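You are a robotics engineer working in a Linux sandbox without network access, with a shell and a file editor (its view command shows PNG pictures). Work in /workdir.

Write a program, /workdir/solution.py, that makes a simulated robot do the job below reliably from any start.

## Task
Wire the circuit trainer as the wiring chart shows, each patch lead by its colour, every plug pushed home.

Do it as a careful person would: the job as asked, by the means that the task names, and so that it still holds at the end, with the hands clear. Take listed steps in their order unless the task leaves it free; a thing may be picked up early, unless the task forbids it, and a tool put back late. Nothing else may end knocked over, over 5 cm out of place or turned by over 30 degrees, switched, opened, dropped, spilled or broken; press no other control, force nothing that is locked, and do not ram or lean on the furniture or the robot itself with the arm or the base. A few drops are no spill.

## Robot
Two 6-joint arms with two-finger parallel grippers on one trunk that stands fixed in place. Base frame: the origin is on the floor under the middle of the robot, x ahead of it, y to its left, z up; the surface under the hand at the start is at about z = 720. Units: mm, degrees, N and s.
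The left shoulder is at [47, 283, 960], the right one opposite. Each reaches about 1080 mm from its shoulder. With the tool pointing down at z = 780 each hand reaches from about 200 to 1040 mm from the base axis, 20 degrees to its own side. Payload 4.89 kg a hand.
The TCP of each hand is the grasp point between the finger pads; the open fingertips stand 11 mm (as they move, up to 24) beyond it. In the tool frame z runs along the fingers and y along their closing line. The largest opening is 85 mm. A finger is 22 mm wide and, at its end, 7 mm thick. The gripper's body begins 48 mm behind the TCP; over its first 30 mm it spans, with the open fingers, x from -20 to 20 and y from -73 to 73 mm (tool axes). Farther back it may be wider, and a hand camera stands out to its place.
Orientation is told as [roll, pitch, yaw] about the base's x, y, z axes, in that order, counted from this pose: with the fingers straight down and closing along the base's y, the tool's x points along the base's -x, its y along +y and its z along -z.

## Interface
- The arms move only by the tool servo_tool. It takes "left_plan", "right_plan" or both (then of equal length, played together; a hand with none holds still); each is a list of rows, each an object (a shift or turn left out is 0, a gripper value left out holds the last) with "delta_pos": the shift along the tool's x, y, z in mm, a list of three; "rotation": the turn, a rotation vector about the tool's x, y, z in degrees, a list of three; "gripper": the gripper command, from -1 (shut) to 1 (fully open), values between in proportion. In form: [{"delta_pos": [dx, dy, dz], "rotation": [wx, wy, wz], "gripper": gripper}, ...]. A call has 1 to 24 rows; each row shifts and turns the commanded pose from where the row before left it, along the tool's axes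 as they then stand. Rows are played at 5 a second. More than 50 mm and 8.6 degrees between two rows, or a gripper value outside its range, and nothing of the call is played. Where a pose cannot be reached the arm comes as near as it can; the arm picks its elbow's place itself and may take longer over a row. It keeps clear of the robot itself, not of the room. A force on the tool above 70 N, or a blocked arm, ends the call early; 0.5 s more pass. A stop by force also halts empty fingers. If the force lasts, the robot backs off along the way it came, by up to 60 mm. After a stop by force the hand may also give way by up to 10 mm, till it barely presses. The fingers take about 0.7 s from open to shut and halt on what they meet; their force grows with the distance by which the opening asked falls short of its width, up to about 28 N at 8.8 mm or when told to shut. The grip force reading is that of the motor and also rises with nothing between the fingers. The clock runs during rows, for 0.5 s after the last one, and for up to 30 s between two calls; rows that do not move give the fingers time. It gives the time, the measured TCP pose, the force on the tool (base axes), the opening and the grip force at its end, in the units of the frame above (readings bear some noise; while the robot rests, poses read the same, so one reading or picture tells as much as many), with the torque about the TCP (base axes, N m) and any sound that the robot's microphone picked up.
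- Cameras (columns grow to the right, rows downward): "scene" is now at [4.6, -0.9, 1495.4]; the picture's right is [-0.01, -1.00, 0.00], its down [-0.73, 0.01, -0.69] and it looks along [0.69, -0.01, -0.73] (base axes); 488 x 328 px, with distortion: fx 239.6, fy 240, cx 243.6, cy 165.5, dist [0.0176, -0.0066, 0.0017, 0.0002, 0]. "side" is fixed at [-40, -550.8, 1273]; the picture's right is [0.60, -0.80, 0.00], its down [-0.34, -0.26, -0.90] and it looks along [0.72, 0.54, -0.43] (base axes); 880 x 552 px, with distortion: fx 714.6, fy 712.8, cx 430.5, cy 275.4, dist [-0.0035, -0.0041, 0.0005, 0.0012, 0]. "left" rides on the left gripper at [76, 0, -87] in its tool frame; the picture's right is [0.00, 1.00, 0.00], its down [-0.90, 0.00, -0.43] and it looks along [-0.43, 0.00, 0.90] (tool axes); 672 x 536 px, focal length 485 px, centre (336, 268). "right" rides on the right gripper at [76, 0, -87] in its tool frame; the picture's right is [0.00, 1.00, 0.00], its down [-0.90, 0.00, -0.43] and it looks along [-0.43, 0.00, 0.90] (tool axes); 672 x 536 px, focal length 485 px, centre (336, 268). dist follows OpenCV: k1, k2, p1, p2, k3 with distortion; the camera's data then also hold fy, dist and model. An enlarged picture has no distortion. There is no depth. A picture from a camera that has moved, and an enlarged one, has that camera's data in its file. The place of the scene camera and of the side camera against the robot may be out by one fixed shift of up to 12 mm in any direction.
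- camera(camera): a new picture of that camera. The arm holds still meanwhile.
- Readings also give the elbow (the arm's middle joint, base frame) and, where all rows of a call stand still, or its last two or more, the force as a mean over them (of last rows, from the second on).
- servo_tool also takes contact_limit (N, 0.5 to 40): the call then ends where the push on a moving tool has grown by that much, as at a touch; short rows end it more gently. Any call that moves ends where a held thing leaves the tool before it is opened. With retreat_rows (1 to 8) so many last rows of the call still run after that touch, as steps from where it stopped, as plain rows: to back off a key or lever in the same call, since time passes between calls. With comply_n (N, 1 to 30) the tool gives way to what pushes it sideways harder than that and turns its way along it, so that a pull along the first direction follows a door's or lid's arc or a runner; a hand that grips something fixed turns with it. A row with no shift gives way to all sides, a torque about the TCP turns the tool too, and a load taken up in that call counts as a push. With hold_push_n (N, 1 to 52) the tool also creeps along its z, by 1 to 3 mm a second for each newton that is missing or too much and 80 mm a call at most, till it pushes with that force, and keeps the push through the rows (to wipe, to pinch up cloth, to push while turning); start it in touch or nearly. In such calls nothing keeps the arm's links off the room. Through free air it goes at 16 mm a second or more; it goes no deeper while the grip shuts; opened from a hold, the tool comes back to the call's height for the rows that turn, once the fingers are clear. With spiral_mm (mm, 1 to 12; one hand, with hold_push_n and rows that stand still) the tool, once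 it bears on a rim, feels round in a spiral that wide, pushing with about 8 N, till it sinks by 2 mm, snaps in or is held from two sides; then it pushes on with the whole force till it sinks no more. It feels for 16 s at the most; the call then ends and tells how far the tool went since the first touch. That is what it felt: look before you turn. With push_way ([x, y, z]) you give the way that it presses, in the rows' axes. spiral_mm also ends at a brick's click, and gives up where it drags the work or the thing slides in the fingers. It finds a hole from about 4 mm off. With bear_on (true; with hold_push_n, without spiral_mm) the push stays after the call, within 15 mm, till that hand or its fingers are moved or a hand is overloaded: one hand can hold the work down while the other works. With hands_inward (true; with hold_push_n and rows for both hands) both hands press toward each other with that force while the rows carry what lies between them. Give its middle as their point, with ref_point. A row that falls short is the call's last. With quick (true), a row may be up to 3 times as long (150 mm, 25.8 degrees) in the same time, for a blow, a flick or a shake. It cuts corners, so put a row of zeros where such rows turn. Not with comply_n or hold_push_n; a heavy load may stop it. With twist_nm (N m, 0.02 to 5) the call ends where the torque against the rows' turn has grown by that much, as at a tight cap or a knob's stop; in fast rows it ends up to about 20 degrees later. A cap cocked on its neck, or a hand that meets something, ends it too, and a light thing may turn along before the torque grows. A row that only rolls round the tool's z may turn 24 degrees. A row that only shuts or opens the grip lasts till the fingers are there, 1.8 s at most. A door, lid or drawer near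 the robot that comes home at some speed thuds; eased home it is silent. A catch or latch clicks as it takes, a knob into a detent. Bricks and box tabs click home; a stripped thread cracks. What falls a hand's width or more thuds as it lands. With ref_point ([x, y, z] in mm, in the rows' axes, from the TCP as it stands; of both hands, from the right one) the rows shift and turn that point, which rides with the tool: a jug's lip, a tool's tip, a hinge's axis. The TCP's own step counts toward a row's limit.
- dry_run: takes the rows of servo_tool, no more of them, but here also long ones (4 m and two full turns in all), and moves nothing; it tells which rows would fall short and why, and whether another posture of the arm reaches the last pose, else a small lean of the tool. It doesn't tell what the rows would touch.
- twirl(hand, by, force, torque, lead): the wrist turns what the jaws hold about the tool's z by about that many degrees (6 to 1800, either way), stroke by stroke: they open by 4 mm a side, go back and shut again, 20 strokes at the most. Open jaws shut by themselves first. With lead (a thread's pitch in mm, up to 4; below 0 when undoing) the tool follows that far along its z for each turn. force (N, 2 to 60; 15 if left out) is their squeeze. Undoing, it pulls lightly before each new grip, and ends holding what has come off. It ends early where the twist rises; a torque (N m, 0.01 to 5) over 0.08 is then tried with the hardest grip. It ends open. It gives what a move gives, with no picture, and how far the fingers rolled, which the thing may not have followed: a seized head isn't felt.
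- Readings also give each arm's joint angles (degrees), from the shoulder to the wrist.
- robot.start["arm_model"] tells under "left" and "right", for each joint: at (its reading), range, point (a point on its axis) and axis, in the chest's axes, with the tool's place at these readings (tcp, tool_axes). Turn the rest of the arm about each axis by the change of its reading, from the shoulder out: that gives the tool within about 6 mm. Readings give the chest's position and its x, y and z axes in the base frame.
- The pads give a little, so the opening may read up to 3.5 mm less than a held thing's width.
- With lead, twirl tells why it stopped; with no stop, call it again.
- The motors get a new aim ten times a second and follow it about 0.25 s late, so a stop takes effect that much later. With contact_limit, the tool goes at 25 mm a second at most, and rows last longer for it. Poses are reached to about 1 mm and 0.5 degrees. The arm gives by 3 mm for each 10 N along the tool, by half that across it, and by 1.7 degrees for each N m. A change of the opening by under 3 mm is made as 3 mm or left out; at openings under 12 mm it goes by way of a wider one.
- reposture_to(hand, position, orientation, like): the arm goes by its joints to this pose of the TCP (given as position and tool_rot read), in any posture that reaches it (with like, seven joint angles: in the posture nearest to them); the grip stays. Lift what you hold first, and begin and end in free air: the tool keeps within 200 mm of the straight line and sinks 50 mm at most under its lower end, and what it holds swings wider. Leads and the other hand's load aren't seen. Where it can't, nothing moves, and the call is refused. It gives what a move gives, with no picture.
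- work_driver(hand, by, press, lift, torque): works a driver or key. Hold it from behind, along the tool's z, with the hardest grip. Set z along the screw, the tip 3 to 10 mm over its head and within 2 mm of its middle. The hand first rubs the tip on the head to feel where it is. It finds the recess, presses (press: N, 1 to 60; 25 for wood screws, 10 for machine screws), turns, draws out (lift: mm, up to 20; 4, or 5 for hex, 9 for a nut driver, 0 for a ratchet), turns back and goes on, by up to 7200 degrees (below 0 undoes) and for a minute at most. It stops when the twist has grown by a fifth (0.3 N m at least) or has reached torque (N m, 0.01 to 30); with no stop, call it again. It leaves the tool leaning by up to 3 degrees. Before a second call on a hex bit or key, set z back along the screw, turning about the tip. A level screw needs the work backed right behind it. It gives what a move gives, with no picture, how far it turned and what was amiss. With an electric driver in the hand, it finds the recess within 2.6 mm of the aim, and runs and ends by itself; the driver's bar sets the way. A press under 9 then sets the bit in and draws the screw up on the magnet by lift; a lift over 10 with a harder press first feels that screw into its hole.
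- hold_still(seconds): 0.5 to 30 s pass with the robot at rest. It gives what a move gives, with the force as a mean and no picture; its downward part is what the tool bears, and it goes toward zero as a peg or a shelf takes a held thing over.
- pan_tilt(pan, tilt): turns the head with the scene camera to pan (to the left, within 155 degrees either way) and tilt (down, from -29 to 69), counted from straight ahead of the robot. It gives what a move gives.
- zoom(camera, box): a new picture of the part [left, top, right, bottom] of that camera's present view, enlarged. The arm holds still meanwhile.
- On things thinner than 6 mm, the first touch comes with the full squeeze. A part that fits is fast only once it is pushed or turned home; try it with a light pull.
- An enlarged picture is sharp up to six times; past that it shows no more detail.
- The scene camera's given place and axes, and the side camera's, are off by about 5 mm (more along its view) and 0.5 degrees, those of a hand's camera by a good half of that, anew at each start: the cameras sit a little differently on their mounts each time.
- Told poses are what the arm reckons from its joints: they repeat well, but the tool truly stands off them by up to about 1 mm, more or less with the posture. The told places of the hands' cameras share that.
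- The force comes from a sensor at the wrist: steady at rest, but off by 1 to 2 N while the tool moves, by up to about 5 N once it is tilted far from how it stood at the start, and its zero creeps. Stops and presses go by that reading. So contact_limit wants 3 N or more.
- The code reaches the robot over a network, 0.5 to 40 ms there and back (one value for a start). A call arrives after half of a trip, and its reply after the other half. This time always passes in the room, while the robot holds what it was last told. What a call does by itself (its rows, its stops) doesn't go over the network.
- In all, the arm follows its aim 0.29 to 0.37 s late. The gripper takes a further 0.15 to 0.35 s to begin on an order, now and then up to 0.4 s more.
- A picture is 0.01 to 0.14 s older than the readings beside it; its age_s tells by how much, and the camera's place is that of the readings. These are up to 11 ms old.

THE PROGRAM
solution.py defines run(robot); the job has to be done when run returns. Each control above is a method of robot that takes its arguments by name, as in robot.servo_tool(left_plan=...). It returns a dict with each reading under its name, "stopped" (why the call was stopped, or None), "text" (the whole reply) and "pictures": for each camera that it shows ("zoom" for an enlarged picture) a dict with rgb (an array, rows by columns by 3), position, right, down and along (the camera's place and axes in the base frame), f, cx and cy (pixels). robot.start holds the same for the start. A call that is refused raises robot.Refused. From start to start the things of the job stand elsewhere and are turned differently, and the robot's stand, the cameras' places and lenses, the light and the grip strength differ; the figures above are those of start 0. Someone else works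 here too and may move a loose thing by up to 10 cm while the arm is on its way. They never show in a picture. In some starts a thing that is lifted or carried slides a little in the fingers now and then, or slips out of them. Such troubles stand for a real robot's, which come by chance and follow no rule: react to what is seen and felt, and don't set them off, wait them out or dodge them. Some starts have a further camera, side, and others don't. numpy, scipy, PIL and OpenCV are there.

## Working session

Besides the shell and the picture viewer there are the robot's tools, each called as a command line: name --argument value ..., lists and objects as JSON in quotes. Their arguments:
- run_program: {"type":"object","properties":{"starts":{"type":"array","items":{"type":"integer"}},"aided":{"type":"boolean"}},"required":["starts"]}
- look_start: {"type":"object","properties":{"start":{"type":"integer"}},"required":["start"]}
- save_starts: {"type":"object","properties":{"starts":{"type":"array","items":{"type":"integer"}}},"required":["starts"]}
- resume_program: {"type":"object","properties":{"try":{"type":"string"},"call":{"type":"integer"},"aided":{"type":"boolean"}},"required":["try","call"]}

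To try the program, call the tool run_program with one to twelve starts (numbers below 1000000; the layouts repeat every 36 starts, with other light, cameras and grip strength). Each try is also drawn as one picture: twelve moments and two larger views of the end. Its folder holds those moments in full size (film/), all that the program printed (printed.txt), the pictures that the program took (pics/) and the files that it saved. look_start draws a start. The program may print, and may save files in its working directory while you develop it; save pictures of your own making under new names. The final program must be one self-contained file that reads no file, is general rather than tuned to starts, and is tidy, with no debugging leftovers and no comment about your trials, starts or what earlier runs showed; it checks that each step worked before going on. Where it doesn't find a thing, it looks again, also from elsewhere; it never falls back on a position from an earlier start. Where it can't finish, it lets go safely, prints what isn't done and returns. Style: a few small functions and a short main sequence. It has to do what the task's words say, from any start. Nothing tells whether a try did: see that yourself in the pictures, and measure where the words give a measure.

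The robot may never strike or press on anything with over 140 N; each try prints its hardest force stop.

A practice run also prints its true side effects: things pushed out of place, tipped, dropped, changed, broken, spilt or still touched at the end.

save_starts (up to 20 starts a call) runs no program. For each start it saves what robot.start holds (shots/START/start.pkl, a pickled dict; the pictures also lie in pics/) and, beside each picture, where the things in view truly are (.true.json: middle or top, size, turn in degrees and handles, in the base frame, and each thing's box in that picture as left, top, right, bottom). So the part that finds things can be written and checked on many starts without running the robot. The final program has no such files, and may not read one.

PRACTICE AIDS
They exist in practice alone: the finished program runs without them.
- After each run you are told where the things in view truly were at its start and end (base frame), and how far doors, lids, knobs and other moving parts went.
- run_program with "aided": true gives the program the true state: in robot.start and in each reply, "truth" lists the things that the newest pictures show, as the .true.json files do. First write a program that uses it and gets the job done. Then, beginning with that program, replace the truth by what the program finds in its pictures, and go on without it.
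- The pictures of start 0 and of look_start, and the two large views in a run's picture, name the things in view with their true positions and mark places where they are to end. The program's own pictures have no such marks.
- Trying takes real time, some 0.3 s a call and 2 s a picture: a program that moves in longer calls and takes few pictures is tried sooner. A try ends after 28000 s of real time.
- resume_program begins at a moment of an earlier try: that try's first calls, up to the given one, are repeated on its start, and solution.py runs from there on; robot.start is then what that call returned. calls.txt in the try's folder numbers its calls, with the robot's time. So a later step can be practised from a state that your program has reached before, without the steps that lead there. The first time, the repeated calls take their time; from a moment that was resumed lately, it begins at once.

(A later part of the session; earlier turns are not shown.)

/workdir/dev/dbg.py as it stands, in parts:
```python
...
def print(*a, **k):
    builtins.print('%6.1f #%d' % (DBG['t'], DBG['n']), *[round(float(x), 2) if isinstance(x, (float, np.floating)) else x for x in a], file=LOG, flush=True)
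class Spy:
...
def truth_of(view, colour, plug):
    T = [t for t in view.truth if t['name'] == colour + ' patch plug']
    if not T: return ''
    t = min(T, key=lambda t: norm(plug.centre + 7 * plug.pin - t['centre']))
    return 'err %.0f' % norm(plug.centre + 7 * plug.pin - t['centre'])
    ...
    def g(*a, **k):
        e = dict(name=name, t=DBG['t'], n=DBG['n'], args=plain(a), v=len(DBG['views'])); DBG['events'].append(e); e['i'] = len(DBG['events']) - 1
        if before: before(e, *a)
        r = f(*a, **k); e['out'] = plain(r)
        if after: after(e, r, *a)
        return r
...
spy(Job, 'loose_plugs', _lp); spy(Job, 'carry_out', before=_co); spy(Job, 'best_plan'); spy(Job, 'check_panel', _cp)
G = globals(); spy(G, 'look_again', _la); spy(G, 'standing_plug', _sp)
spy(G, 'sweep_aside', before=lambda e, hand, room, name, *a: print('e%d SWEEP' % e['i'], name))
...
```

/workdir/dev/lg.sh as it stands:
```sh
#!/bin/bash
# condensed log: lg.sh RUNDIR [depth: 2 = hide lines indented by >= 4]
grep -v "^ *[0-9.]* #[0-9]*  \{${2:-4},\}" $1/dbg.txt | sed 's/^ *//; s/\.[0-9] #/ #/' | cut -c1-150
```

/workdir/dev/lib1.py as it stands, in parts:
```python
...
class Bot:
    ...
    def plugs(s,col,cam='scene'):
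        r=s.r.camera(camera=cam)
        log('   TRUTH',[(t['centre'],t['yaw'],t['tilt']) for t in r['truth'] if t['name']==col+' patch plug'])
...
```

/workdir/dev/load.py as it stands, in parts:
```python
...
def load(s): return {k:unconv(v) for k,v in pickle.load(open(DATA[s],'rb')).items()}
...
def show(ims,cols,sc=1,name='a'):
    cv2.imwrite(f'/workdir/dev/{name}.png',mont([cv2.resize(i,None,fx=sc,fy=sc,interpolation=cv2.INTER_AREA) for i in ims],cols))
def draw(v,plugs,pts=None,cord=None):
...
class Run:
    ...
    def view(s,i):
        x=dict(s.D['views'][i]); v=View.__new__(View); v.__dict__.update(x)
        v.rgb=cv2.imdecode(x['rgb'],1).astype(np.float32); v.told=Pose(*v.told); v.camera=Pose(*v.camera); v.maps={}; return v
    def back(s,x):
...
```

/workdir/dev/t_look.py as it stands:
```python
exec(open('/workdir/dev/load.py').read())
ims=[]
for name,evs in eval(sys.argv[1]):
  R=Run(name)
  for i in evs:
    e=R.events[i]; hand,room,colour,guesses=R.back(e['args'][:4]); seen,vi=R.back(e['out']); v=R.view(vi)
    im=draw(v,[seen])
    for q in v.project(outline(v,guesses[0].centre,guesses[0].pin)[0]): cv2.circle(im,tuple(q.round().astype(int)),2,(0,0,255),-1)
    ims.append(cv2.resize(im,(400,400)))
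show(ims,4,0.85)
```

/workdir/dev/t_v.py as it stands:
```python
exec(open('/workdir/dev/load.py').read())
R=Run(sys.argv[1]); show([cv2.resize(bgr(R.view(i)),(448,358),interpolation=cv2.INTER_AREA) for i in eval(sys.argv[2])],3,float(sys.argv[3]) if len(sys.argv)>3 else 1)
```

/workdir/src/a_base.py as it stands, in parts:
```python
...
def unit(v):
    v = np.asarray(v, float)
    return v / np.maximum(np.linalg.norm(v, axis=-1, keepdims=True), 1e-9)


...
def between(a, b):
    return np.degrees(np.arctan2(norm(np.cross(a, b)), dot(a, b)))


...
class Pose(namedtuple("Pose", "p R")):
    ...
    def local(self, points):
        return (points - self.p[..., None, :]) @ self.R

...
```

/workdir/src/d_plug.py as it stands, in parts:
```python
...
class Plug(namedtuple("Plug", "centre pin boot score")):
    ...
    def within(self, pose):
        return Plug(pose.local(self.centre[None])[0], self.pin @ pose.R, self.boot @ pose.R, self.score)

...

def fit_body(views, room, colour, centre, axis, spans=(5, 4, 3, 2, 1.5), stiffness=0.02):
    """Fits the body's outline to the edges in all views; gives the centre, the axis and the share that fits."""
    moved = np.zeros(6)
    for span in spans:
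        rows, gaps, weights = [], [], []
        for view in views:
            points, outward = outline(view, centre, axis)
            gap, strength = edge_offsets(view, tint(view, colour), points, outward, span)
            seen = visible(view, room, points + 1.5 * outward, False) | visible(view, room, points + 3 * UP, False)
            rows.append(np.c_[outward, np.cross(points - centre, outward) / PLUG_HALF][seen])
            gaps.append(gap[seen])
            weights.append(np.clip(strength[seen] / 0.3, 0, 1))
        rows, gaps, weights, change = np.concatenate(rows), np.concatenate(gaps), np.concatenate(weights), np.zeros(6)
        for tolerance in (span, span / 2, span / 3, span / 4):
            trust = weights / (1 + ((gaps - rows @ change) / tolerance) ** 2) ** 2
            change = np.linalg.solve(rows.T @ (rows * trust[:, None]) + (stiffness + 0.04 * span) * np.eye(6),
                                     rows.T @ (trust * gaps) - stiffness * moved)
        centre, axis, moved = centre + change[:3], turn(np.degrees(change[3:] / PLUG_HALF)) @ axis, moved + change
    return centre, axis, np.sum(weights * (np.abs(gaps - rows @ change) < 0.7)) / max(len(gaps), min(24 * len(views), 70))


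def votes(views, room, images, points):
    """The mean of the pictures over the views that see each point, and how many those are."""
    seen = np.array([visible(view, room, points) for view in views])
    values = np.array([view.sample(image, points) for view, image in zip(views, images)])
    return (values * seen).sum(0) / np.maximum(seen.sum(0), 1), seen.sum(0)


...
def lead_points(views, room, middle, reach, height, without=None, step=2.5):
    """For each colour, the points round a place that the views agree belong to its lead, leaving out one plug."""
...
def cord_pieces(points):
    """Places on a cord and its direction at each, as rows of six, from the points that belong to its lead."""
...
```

View /workdir/start0/pics/000_side.png

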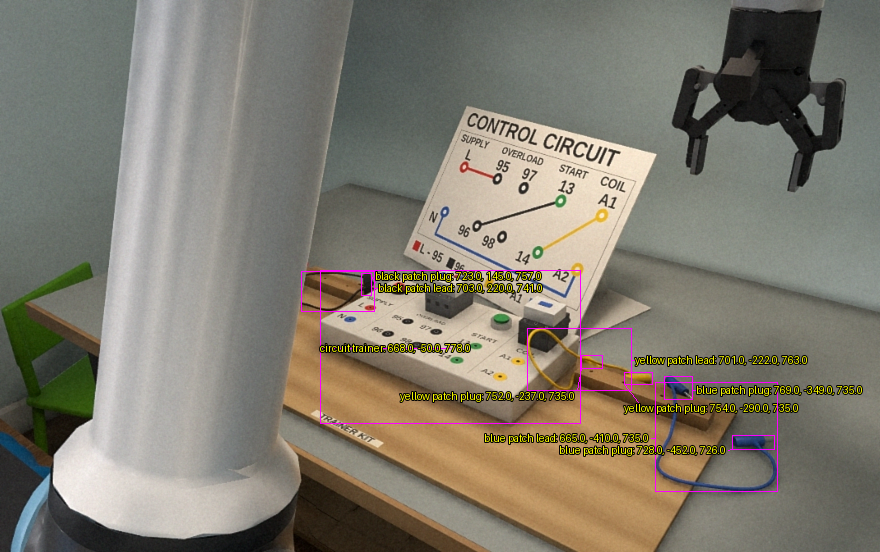

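```bash
cd /workdir; python dev/t_v.py 014_start3 "(14,15,16,17,136,137)" 0.9; cat dev/mont.py; dev/lg.sh runs/014_start3 | sed -n '71,200p' | grep -v "SWEEP\|PANEL" | head -60
```

```text
import pickle, numpy as np, cv2, sys, json
def mont(ims, cols):
    h=max(i.shape[0] for i in ims); w=max(i.shape[1] for i in ims)
    rows=(len(ims)+cols-1)//cols
    M=np.zeros((rows*h,cols*w,3),np.uint8)
    for k,i in enumerate(ims):
        M[k//cols*h:k//cols*h+i.shape[0],k%cols*w:k%cols*w+i.shape[1]]=i
    return M
if __name__=='__main__':
  for g in range(3):
    ims=[]
    for s in range(g*12,g*12+12):
        d=pickle.load(open(f'shots/{s}/start.pkl','rb'))
        im=d['pictures']['side']['rgb'][:,:,::-1].copy() if 'side' in d['pictures'] else np.zeros((552,880,3),np.uint8)
        im=cv2.resize(im,(660,414),interpolation=cv2.INTER_AREA)
        cv2.putText(im,str(s),(5,25),0,0.9,(0,255,255),2)
        ims.append(im)
    cv2.imwrite(f'dev/side{g}.png',mont(ims,3))
1218 #551 e295 red v172+4 @67,328 80,367,-38 pin -0,-10,0 s0.90 err 1 | 53,290,-10 pin -0,-0,-10 s0.83 err 1
1218 #551 e297 PLAN l red 53,290,-10 -> L lean 0 cost 3.4/0.7 tilt 0
1256 #563   set in L looks 0 depth 12.6 boot -5,9,0
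1290 #586 e312 red v183+4 @65,330 73,379,-42 pin 5,-7,4 s0.87 err 1
1290 #586 e314 PLAN l red 73,379,-42 -> 95 lean 59 cost 8.2/5.3 tilt 53
1334 #599   set in 95 looks 0 depth 10.7 boot 9,4,0
1397 #625 Trying again: the plug did not go home in socket N
1433 #640 Trying again: the plug did not go home in socket N
1455 #659 e347 blue v202+4 @-62,125 -225,246,49 pin 4,-4,8 s0.38 err 405
1464 #665 e349 blue v202+7 @-225,246 
1477 #674 e351 blue v209+4 @-80,1 -8,-112,5 pin -5,9,1 s0.77 err 2
1486 #680 e353 blue v209+7 @-8,-112 -9,-111,7 pin -5,9,-0 s0.80 err 1
1486 #680 e355 PLAN r blue -9,-111,7 -> None slack 24 cost 12.5/4.5 tilt 15
1510 #687   laid at -75,-219,-6 tilt 17
1572 #724 e375 blue v224+4 @-53,-245 -41,-236,-37 pin 5,9,0 s0.83 err 1
1572 #724 e377 PLAN r blue -41,-236,-37 -> None lean 90 cost 12.8/0.8 tilt 1
1587 #730 Trying again: the fingers did not close on the plug
1654 #767 e397 blue v237+4 @-41,-236 -42,-235,-37 pin 5,9,-0 s0.84 err 1
1654 #767 e399 PLAN r blue -42,-235,-37 -> None lean -90 cost 12.9/0.9 tilt 0
1668 #773 Trying again: the fingers did not close on the plug
1694 #792 e410 yellow v246+4 @-18,-125 57,-193,-10 pin -1,-1,-10 s0.86 err 2
1694 #792 e412 PLAN r yellow 57,-193,-10 -> None lean -75 cost 8.7/0.7 tilt 67
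1727 #801   laid at -90,-241,-12 tilt 15
1753 #820 e424 yellow v255+4 @-97,-241 -144,-159,-37 pin -4,9,-0 s0.86 err 1
1753 #820 e426 PLAN r yellow -144,-159,-37 -> None slack 29 cost 16.7/4.7 tilt 46
1766 #825 Trying again: the fingers did not close on the plug
1786 #837 Trying again: the right hand did not arrive (out of reach)
1803 #853 e445 yellow v267+4 @-144,-159 -143,-160,-37 pin -4,9,1 s0.81 err 1
1803 #853 e447 PLAN r yellow -143,-160,-37 -> None lean -90 cost 16.5/4.5 tilt 3
1829 #861   laid at -173,-188,-17 tilt 0
1854 #880 e459 yellow v276+4 @-180,-180 -144,-155,-36 pin -6,8,1 s0.78 err 1
1854 #880 e461 PLAN r yellow -144,-155,-36 -> None lean -120 cost 17.0/1.0 tilt 22
1882 #888   laid at -177,-74,-16 tilt 30
1905 #907 e473 yellow v285+4 @-176,-72 -153,-112,-36 pin -1,10,0 s0.74 err 1
1905 #907 e475 PLAN r yellow -153,-112,-36 -> A1 lean 29 cost 19.7/7.2 tilt 61
1913 #910 Trying again: the plug is not where it was seen
1940 #929 e486 yellow v294+4 @-153,-112 -136,-123,-37 pin -1,10,-0 s0.69 err 1
1940 #929 e488 PLAN r yellow -136,-123,-37 -> None lean -105 cost 24.8/4.8 tilt 16
1970 #937   laid at -53,-220,-15 tilt 15
2147 #1024 e536 blue v319+4 @-42,-235 -144,-254,-37 pin 10,-1,-0 s0.88 err 0
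2147 #1024 e538 PLAN r blue -144,-254,-37 -> None lean 90 cost 12.8/0.8 tilt 0
2176 #1033   laid at -171,-286,-16 tilt 0
2201 #1052 e550 blue v328+4 @-163,-297 -150,-291,-37 pin 10,-1,-0 s0.93 err 1
2201 #1052 e552 PLAN r blue -150,-291,-37 -> N lean 29 cost 14.5/1.8 tilt 59
2212 #1055 Trying again: the right hand did not arrive (out of reach)
2240 #1074 e562 blue v336+4 @-150,-291 -150,-291,-37 pin 10,-1,-0 s0.94 err 1
2240 #1074 e564 PLAN r blue -150,-291,-37 -> None lean 90 cost 16.8/0.8 tilt 2
2270 #1083   laid at -107,-235,-16 tilt 0
2295 #1102 e576 yellow v345+4 @-46,-230 -49,-197,-26 pin -2,6,8 s0.48 err 1
2303 #1108 e578 yellow v345+7 @-49,-197 -49,-197,-27 pin -2,5,8 s0.54 err 1
2303 #1108 e580 PLAN r yellow -49,-197,-27 -> None slack 22 cost 30.7/6.7 tilt 54
2337 #1117   laid at -66,-224,-16 tilt 57
2362 #1136 e591 yellow v356+4 @-48,-229 -153,-255,-35 pin 8,-6,0 s0.72 err 1
2362 #1136 e593 PLAN r yellow -153,-255,-35 -> None slack 76 cost 34.6/6.6 tilt 13
2391 #1143   laid at -167,-66,24 tilt 13
2413 #1162 e604 yellow v364+4 @-189,-91 -163,-135,-36 pin 8,-6,-1 s0.78 err 1
2413 #1162 e606 PLAN r yellow -163,-135,-36 -> A1 lean 45 cost 18.4/6.0 tilt 41
2428 #1168 Trying again: the fingers did not close on the plug
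2457 #1187 e617 yellow v373+4 @-163,-135 -157,-138,-37 pin 9,-5,-1 s0.79 err 1
2457 #1187 e619 PLAN r yellow -157,-138,-37 -> A1 lean -59 cost 22.4/9.5 tilt 26
```

View /workdir/dev/a.png

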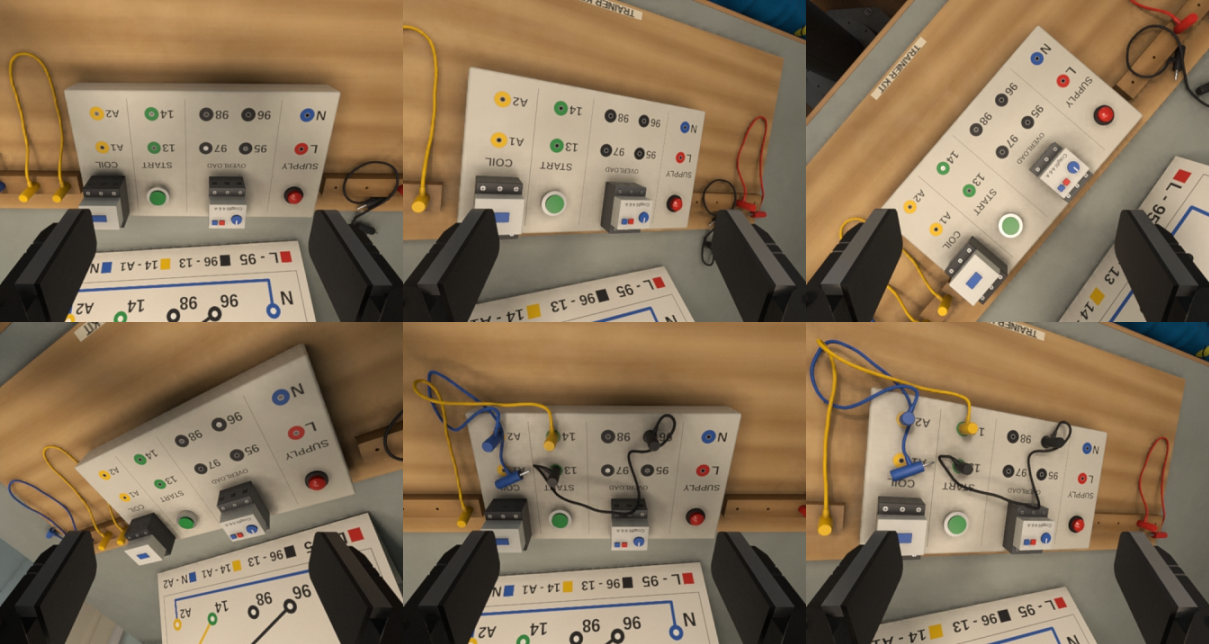

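```bash
cd /workdir; dev/lg.sh runs/014_start2 | grep -v "SWEEP\|PANEL" | head -48
```

```text
240 #98 Trying again: the plug did not go home in socket N
271 #114 Trying again: the plug did not go home in socket N
297 #134 e67 red v42+4 @-62,126 51,281,-11 pin -3,-6,7 s0.45 err 18
297 #134 e68 yellow v42+4 @-62,126 
297 #134 e69 black v42+4 @-62,126 98,211,-38 pin 2,-10,-0 s0.75 err 1 | 111,248,-32 pin 5,3,-8 s0.46 err 21
297 #134 e70 blue v42+4 @-62,126 -239,261,22 pin 4,-4,8 s0.37 err 622
306 #140 e72 blue v42+7 @-239,261 
315 #148 e74 yellow v49+4 @-81,1 
315 #148 e75 blue v49+4 @-81,1 
323 #156 e77 yellow v53+4 @-119,261 
323 #156 e78 blue v53+4 @-119,261 
332 #164 e80 yellow v57+4 @130,109 
332 #164 e81 blue v57+4 @130,109 
341 #172 e83 yellow v61+4 @61,290 
341 #172 e84 blue v61+4 @61,290 
350 #180 e86 yellow v65+4 @-281,2 
350 #180 e87 blue v65+4 @-281,2 
363 #189 e89 yellow v69+4 @130,-110 97,-190,-37 pin -8,-5,0 s0.89 err 2
363 #189 e90 blue v69+4 @130,-110 56,-286,-7 pin -0,-2,-10 s0.78 err 3
373 #195 e92 blue v69+7 @56,-286 82,-427,-47 pin -3,10,1 s0.81 err 2 | 56,-289,-8 pin 0,0,-10 s0.77 err 2
373 #195 e94 PLAN r blue 82,-427,-47 -> A2 lean 29 cost 3.4/2.1 tilt 63
390 #201 Trying again: the fingers did not close on the plug
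423 #221 e105 black v81+4 @104,230 99,210,-38 pin 2,-10,0 s0.75 err 1 | 127,260,-47 pin 7,-7,-0 s0.75 err 0
423 #221 e107 PLAN l black 99,210,-38 -> 96 lean 59 cost 11.7/8.8 tilt 30
466 #237   set in 96 looks 1 depth 8.8 boot -9,4,-0
498 #260 e123 black v93+4 @76,202 126,226,-47 pin 7,-7,-0 s0.77 err 1
498 #260 e125 PLAN l black 126,226,-47 -> None slack 48 cost 13.5/5.5 tilt 22
526 #267   laid at -85,247,-4 tilt 22
549 #286 e136 black v101+4 @-30,230 -101,243,-38 pin 9,-3,0 s0.76 err 1
549 #286 e138 PLAN l black -101,243,-38 -> None lean -75 cost 13.5/1.5 tilt 15
576 #294   laid at -132,247,-17 tilt 15
589 #302   heard : thud
600 #313 e150 black v110+4 @-134,247 
609 #321 e152 black v114+4 @-120,260 
618 #329 e154 black v118+4 @60,290 
630 #338 e156 black v122+4 @-79,-1 
642 #347 e158 black v126+4 @20,480 
654 #356 e160 black v130+4 @-279,-2 
667 #365 e162 black v134+4 @130,110 138,-51,-38 pin 6,3,7 s0.59 err 1
677 #371 e164 black v134+7 @138,-51 137,-51,-38 pin 6,3,8 s0.58 err 1
690 #379 e166 black v141+4 @200,340 
702 #388 e168 black v145+4 @131,-109 138,-49,-38 pin 6,2,8 s0.58 err 2
710 #394 e170 black v145+7 @138,-49 138,-49,-38 pin 6,2,8 s0.58 err 2
710 #394 e172 PLAN r black 138,-49,-38 -> None slack 264 cost 45.7/29.7 tilt 50
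723 #399 Trying again: the fingers did not close on the plug
747 #418 e182 black v156+4 @138,-49 137,-50,-38 pin 6,2,8 s0.57 err 2
754 #424 e184 black v156+7 @137,-50 137,-50,-38 pin 6,2,8 s0.62 err 2
763 #432 e186 black v163+4 @130,-110 138,-49,-38 pin 6,2,8 s0.59 err 2
```

```bash
cd /workdir; python dev/t_v.py 014_start2 "(101,102,105,106,107,108)" 0.9; sed -n '286,303p' runs/014_start2/calls.txt | cut -c1-160
```

```text
286 549.9 s camera
287 553.5 s servo_tool
288 556.4 s servo_tool
289 556.4 s zoom
290 560.0 s servo_tool
291 561.5 s servo_tool
292 563.6 s servo_tool
293 573.6 s servo_tool
294 576.0 s servo_tool
295 577.3 s servo_tool
296 579.4 s servo_tool
297 581.3 s servo_tool
298 585.6 s servo_tool
299 585.6 s camera
300 587.3 s servo_tool
301 587.4 s camera
302 589.5 s servo_tool
303 589.5 s camera
```

View /workdir/dev/a.png

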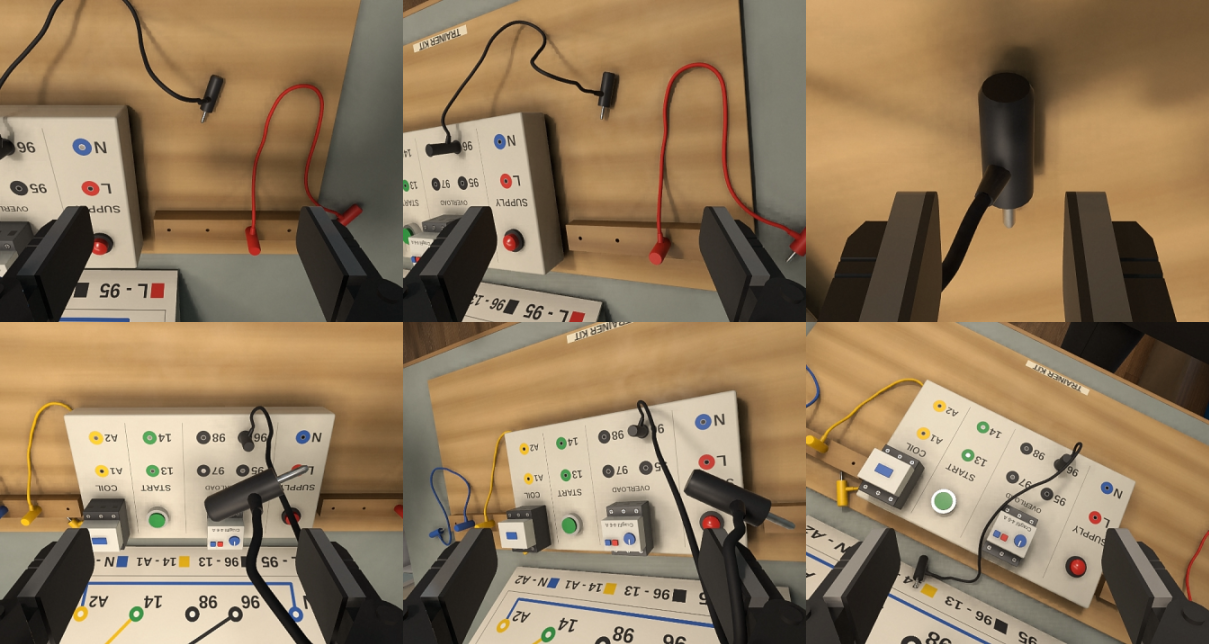

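```bash
cd /workdir; cat > dev/t_x.py <<'E'
exec(open('/workdir/dev/load.py').read())
R=Run('014_start2')
e=R.events[171]; job,views,colour,plugs=R.back(e['args']); views=[R.view(k) for k in views]
plug=plugs[0]; room=job.room
pts=lead_points(views,room,plug.centre,120,110,plug)[colour]
pc=cord_pieces(pts); print(room.kit.local(pc[:,:3]).round(0).tolist())
pc2=cord_pieces(job.on_panel[colour]); print(room.kit.local(pc2[:,:3]).round(0).tolist())
show([draw(v,[plug],pts,pc[:,:3]) for v in views[:6]],3,0.62)
E
python dev/t_x.py
```

```text
[[82.0, 9.0, 11.0], [87.0, 12.0, 4.0], [92.0, 13.0, 0.0], [97.0, 15.0, -6.0], [105.0, 19.0, -16.0], [111.0, 21.0, -24.0], [113.0, 23.0, -30.0], [119.0, 21.0, -35.0], [124.0, 19.0, -42.0], [129.0, 9.0, -45.0], [128.0, 15.0, -47.0], [131.0, -0.0, -46.0], [131.0, 6.0, -48.0], [134.0, -10.0, -46.0], [135.0, -11.0, -48.0], [137.0, -20.0, -44.0], [181.0, 56.0, 45.0], [181.0, 14.0, 35.0], [181.0, 65.0, 39.0], [188.0, -13.0, 51.0], [186.0, 52.0, 45.0]]
[[-209.0, -1.0, -41.0], [-209.0, 12.0, -40.0], [-199.0, 24.0, -26.0], [-62.0, 24.0, 5.0], [-57.0, 54.0, 87.0], [-55.0, 52.0, 92.0], [-25.0, 12.0, 95.0], [119.0, 18.0, -1.0], [124.0, 14.0, -11.0], [136.0, 96.0, 91.0]]
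```

View /workdir/dev/a.png

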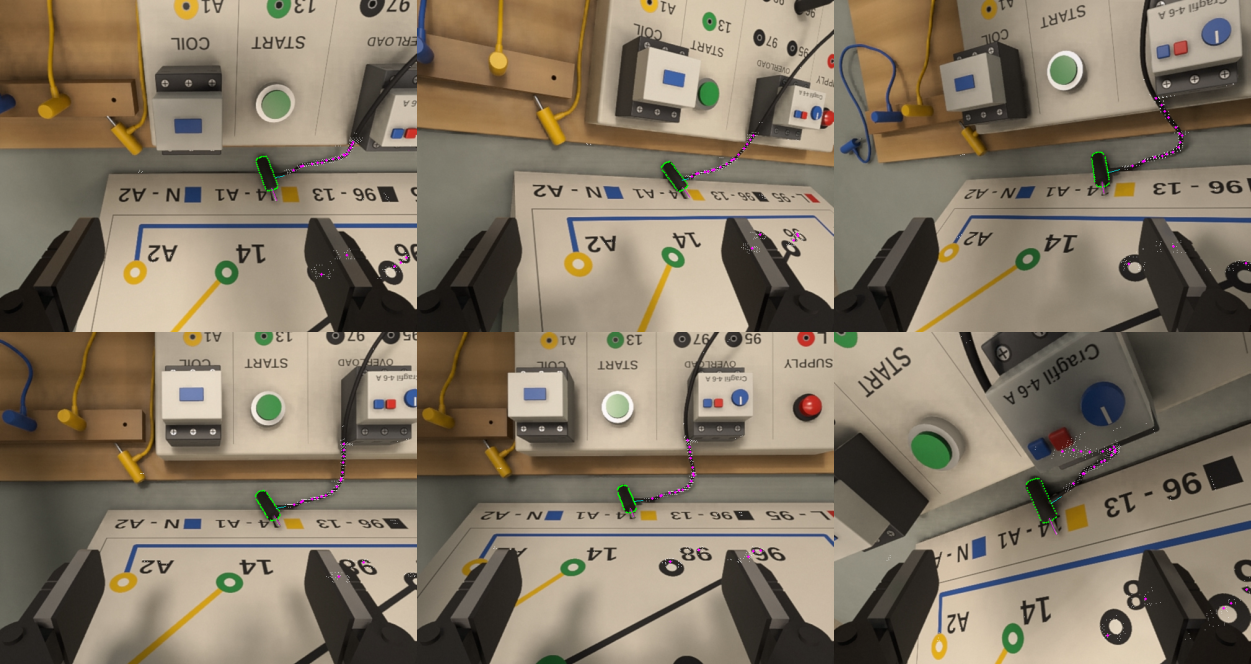

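```bash
cd /workdir; cat > dev/t_x.py <<'E'
exec(open('/workdir/dev/load.py').read())
import inspect
src=open('/workdir/src/d_plug.py').read()
a=src.index('def fit_body'); b=src.index('def votes')
code=src[a:b].replace('stiffness=0.02','stiffness=0.02,firm=np.zeros(3)').replace('moved = np.zeros(6)','moved = np.zeros(6); P=stiffness*np.eye(6)+np.outer(np.r_[firm,0,0,0],np.r_[firm,0,0,0])').replace('(stiffness + 0.04 * span) * np.eye(6)','P + 0.04 * span * np.eye(6)').replace('stiffness * moved','P @ moved')
exec(code)
for name in ('014_start2','014_start3'):
  R=Run(name)
  for e in R.events:
    if e['name']!='look_again' or 'out' not in e or e['args'][4]!=0.1: continue
    hand,room,colour,guesses=R.back(e['args'][:4]); seen,vi=R.back(e['out']); v=R.view(vi); g=guesses[0]; T=v.tool
    tr=[t['centre'] for t in v.truth if t['name']==colour+' patch plug']
    h=g.within(T); out=[]
    for firm in (np.zeros(3),unit(g.centre-v.camera.p),np.cross(g.pin,T.R[:,1])):
        c,p,s=fit_body([v],room,colour,g.centre,g.pin,(7,5,4,3,2,1.5,1,1),0.1,firm*1.2)
        err=min(((c+7*p-t)@T.R for t in tr),key=norm)
        out.append('%s a%.0f s%.2f e%s'%(((c-g.centre)@T.R)[::2].round(1),between(p,g.pin),s,err[::2].round(0)))
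    print(e['i'],colour[:3],'lean %d'%np.degrees(np.arctan2(h.pin[0],h.pin[2])),' | '.join(out))
E
python dev/t_x.py
```

```text
109 bla lean 60 [1.  0.9] a1 s0.73 e[-1.  1.] | [1.1 0.7] a1 s0.73 e[-0.  1.] | [1.1 0.7] a1 s0.73 e[-0.  1.]
110 bla lean 59 [-0.6 -0. ] a0 s0.88 e[-1.  1.] | [-0.4 -0.2] a0 s0.88 e[-1.  1.] | [-0.4 -0.2] a0 s0.88 e[-1.  1.]
112 bla lean 59 [-0.2  0.2] a1 s0.92 e[-1.  1.] | [-0.1  0. ] a1 s0.92 e[-0.  1.] | [-0.1  0. ] a1 s0.92 e[-0.  1.]
263 yel lean 0 [-0.4 -0.4] a0 s0.51 e[-0.  1.] | [-0.5 -0.3] a0 s0.51 e[-0.  1.] | [-0.1 -0.8] a0 s0.51 e[0. 1.]
264 yel lean 0 [-0.6 -1.7] a9 s0.47 e[-1.  0.] | [-1.2 -1. ] a9 s0.47 e[-1.  1.] | [-0.1 -2.3] a8 s0.47 e[-1. -0.]
317 yel lean 29 [-0.3  0.2] a2 s0.83 e[0. 1.] | [-0.1 -0. ] a3 s0.82 e[1. 1.] | [-0.1 -0.1] a3 s0.82 e[1. 1.]
318 yel lean 28 [-0.4 -0.3] a0 s0.81 e[1. 1.] | [-0.5 -0.3] a0 s0.81 e[1. 1.] | [-0.3 -0.5] a1 s0.77 e[1. 1.]
320 yel lean 27 [0.2 0.1] a1 s0.78 e[0. 1.] | [0.2 0.1] a1 s0.78 e[0. 1.] | [0.1 0.2] a1 s0.78 e[0. 1.]
395 red lean 45 [-0.6  1.6] a5 s0.93 e[-1.  1.] | [0.  0.1] a2 s0.70 e[-0.  0.] | [0. 0.] a2 s0.67 e[-0.  0.]
396 red lean 50 [ 0.1 -0. ] a3 s0.95 e[-1.  0.] | [0. 0.] a3 s0.95 e[-1.  0.] | [0. 0.] a3 s0.95 e[-1.  0.]
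398 red lean 48 [-0.6  0.2] a1 s0.95 e[-0.  1.] | [-0.4 -0.2] a1 s0.96 e[-0.  0.] | [-0.4 -0.3] a0 s0.96 e[-0. -0.]
413 blu lean 59 [0.2 0.9] a1 s0.79 e[1. 2.] | [0.6 0.5] a0 s0.79 e[1. 1.] | [0.6 0.4] a0 s0.79 e[1. 1.]
414 blu lean 58 [-0.4  0.3] a1 s0.79 e[-0.  1.] | [-0.2 -0. ] a1 s0.79 e[0. 1.] | [-0.2 -0. ] a1 s0.79 e[0. 1.]
491 blu lean 44 [-0.4  0.7] a1 s1.00 e[-0.  1.] | [0.  0.1] a2 s0.85 e[ 0. -0.] | [0.  0.1] a1 s0.81 e[0. 0.]
492 blu lean 45 [ 0.5 -0.2] a1 s0.96 e[1. 1.] | [0.3 0.1] a1 s0.96 e[0. 1.] | [0.2 0.2] a1 s0.96 e[0. 1.]
494 blu lean 46 [-0.1 -0.1] a2 s0.98 e[0. 0.] | [-0.1 -0.1] a2 s0.96 e[0. 0.] | [-0.1 -0.1] a2 s0.96 e[0. 0.]
542 bla lean 45 [-0.4  1.1] a4 s1.00 e[-1.  2.] | [0.  0.1] a6 s1.00 e[0. 1.] | [0.  0.2] a5 s1.00 e[0. 1.]
543 bla lean 48 [-0.3 -0. ] a0 s1.00 e[-0.  1.] | [-0.3 -0.1] a0 s1.00 e[-0.  1.] | [-0.2 -0.2] a1 s1.00 e[-0.  1.]
744 red lean 30 [-0.2  0.4] a2 s0.75 e[-0.  1.] | [0.1 0.1] a3 s0.75 e[-0.  0.] | [0.  0.1] a3 s0.75 e[-0.  0.]
745 red lean 28 [0.4 0. ] a1 s0.68 e[-0.  1.] | [0.3 0.2] a1 s0.68 e[-0.  1.] | [0.2 0.3] a1 s0.68 e[-0.  1.]
747 red lean 28 [-0.1  0. ] a1 s0.57 e[-0.  1.] | [-0.1 -0. ] a1 s0.57 e[-0.  1.] | [-0.1 -0.1] a1 s0.57 e[-0.  1.]
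59 blu lean 0 [-0.1  0. ] a2 s0.58 e[-0.  1.] | [-0.1 -0. ] a2 s0.58 e[-0.  1.] | [-0.  -0.1] a2 s0.58 e[-0.  1.]
60 blu lean -1 [ 0.2 -0. ] a2 s0.54 e[0. 1.] | [0.1 0.1] a2 s0.54 e[0. 2.] | [0.  0.2] a2 s0.54 e[-0.  2.]
90 blu lean 44 [-0.4 -0.1] a1 s0.75 e[-0.  0.] | [-0.3 -0.2] a1 s0.75 e[-0.  0.] | [-0.3 -0.3] a1 s0.75 e[-0.  0.]
91 blu lean 44 [-0.4  0.1] a1 s0.75 e[-1.  0.] | [-0.3 -0.2] a1 s0.75 e[-0.  0.] | [-0.3 -0.2] a1 s0.75 e[-0. -0.]
107 bla lean 44 [0.3 2. ] a5 s0.97 e[-0.  1.] | [0.9 0.6] a1 s0.68 e[0. 0.] | [0.8 0.8] a1 s0.72 e[0. 0.]
135 bla lean 15 [ 0. -0.] a0 s0.62 e[-0.  1.] | [ 0. -0.] a0 s0.62 e[-0.  1.] | [ 0. -0.] a0 s0.62 e[-0.  1.]
136 bla lean 15 [-0.3 -0.5] a2 s0.48 e[-1. -0.] | [-0.4 -0.3] a2 s0.49 e[-1. -0.] | [-0.2 -0.6] a2 s0.47 e[-1. -0.]
165 bla lean 45 [-0.9  1.5] a6 s0.94 e[-0.  1.] | [-0.3 -0.1] a1 s0.81 e[-0. -0.] | [-0.3 -0.2] a1 s0.82 e[-0. -0.]
166 bla lean 50 [-0.3  0.5] a2 s0.90 e[-0.  1.] | [-0.1 -0. ] a1 s0.89 e[-0.  1.] | [-0.1 -0.1] a1 s0.89 e[-0.  1.]
202 yel lean 0 [-0.5 -0.4] a1 s0.47 e[-0.  1.] | [-0.5 -0.4] a1 s0.47 e[-0.  1.] | [-0.1 -0.9] a1 s0.47 e[-0.  1.]
203 yel lean 0 [0.4 0.3] a0 s0.54 e[0. 1.] | [0.4 0.3] a0 s0.54 e[0. 1.] | [0.1 0.6] a1 s0.54 e[-0.  1.]
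299 red lean 0 [0. 0.] a1 s0.54 e[-1.  1.] | [0. 0.] a1 s0.54 e[-1.  1.] | [0. 0.] a1 s0.54 e[-1.  1.]
300 red lean 5 [-0.1 -0.1] a1 s0.62 e[-3.  5.] | [-0.1 -0.1] a1 s0.62 e[-3.  5.] | [-0.  -0.2] a1 s0.62 e[-3.  5.]
316 red lean 60 [-0.3  0.3] a2 s0.96 e[-1.  0.] | [-0.2 -0. ] a2 s0.96 e[-1.  0.] | [-0.2 -0. ] a2 s0.96 e[-1.  0.]
317 red lean 59 [-0.3 -0.1] a1 s0.96 e[0. 0.] | [-0.3 -0.1] a1 s0.96 e[0. 0.] | [-0.3 -0.1] a1 s0.96 e[0. 0.]
634 yel lean 59 [1.8 1.5] a7 s0.93 e[-1.  1.] | [1.9 1.3] a7 s0.92 e[-1.  1.] | [1.9 1.2] a7 s0.92 e[-1.  1.]
635 yel lean 58 [-0.2 -0.1] a1 s0.89 e[-0.  0.] | [-0.2 -0.1] a1 s0.89 e[-0.  0.] | [-0.2 -0.1] a1 s0.89 e[-0.  0.]
637 yel lean 59 [-0.3  0.1] a0 s0.89 e[-0.  0.] | [-0.2 -0.1] a0 s0.89 e[-0.  0.] | [-0.2 -0.1] a0 s0.89 e[-0.  0.]
```

```bash
cd /workdir; grep -A22 "e57 PLAN" runs/014_start3/dbg.txt | cut -c1-140; grep -A10 "e297 PLAN" runs/014_start3/dbg.txt | cut -c1-140; python dev/t_look.py "[('014_start3',(59,60,299,300,136,203)),('014_start2',(263,264))]"
```

```text
 249.0 #112 e57 PLAN r blue 55,-290,-10 -> A2 lean 0 cost 3.3/0.7 tilt 0
 261.1 #115     look e58 v42 [ 0.   0.1 -0. ] ang 2 s0.94 err 1
 265.7 #117       force [ 0.8  0.7 -0.2] z -45.7 w 12.8
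 267.8 #119     look e59 v43 [-0.1  1.   0. ] ang 2 s0.58 err 1
 280.5 #121     look e60 v44 [-2.6  0.3  3.6] ang 5 s0.62 err 6
 288.2 #124   set in A2 looks 0 depth 4.3 boot -10,-1,0
 292.9 #127       force [ 0.   0.3 -0.8] z 28.8 w 0.0
 298.6 #130 Trying again: the plug did not go home in socket A2
 314.4 #141       stand 96 fill 0.38 s0.41 [ 0.7 -0.6 -1.6]
 314.4 #141       stand A2 fill 0.00 s0.27 [-0.8  0.2 12.3]
 314.4 #141 e63 PANEL v45 home  proud ['A1'] L:0 95:1 14:14 A2:1 N:3
 324.3 #149 e72 blue v49+4 @8,-340 -4,-387,-45 pin -0,10,1 s0.90 err 1
 324.3 #149 e74 PLAN r blue -4,-387,-45 -> None lean 44 cost 10.0/2.0 tilt 51
 331.6 #152     look e75 v53 [-0.3  0.4 -0.2] ang 0 s0.97 err 1
 336.2 #154       force [ 2.2 -0.1 -1.6] z -84.4 w 13.2
 352.3 #157   laid at -84,-350,-14 tilt 45
 367.5 #168       stand 96 fill 0.39 s0.43 [ 0.8 -0.3 -1.5]
 367.5 #168       stand A1 fill 0.00 s0.46 [-1.2  0.3 -0.2]
 367.5 #168 e77 PANEL v54 home  proud ['A1'] L:0 95:1 14:14 A2:1 N:3
 377.3 #176 e86 blue v58+4 @-85,-354 -79,-330,-37 pin 3,10,0 s0.85 err 1
 377.3 #176 e88 PLAN r blue -79,-330,-37 -> A2 lean 45 cost 9.7/2.5 tilt 45
 385.1 #179     look e89 v62 [-0.5  0.2  0. ] ang 1 s0.96 err 1
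 389.9 #181       force [ 2.2  0.  -1.8] z -74.8 w 12.8
1218.3 #551 e297 PLAN l red 53,290,-10 -> L lean 0 cost 3.4/0.7 tilt 0
1229.3 #554     look e298 v176 [ 0.  -0.5  0.1] ang 2 s0.98 err 1
1234.1 #556       force [-0.3 -0.3  0.5] z -46.7 w 12.8
1236.2 #558     look e299 v177 [-3.2 -0.3  4.4] ang 4 s0.62 err 6
1248.1 #560     look e300 v178 [-0.1  0.1 -0.1] ang 1 s0.62 err 6
1256.5 #563       force [ 0.5  5.9 11.4] z -14.3 w 12.8
1256.5 #563   set in L looks 0 depth 12.6 boot -5,9,0
1261.8 #566       force [ 0.9 -0.4 -0.6] z 15.8 w 0.0
1266.2 #568       heard : snap
1266.2 #568       force [ 0.1  0.2 10.3] z -0.8 w 0.0
1280.2 #578       stand L fill 1.00 s0.84 [-0.6 -0.9 -1.3]
```

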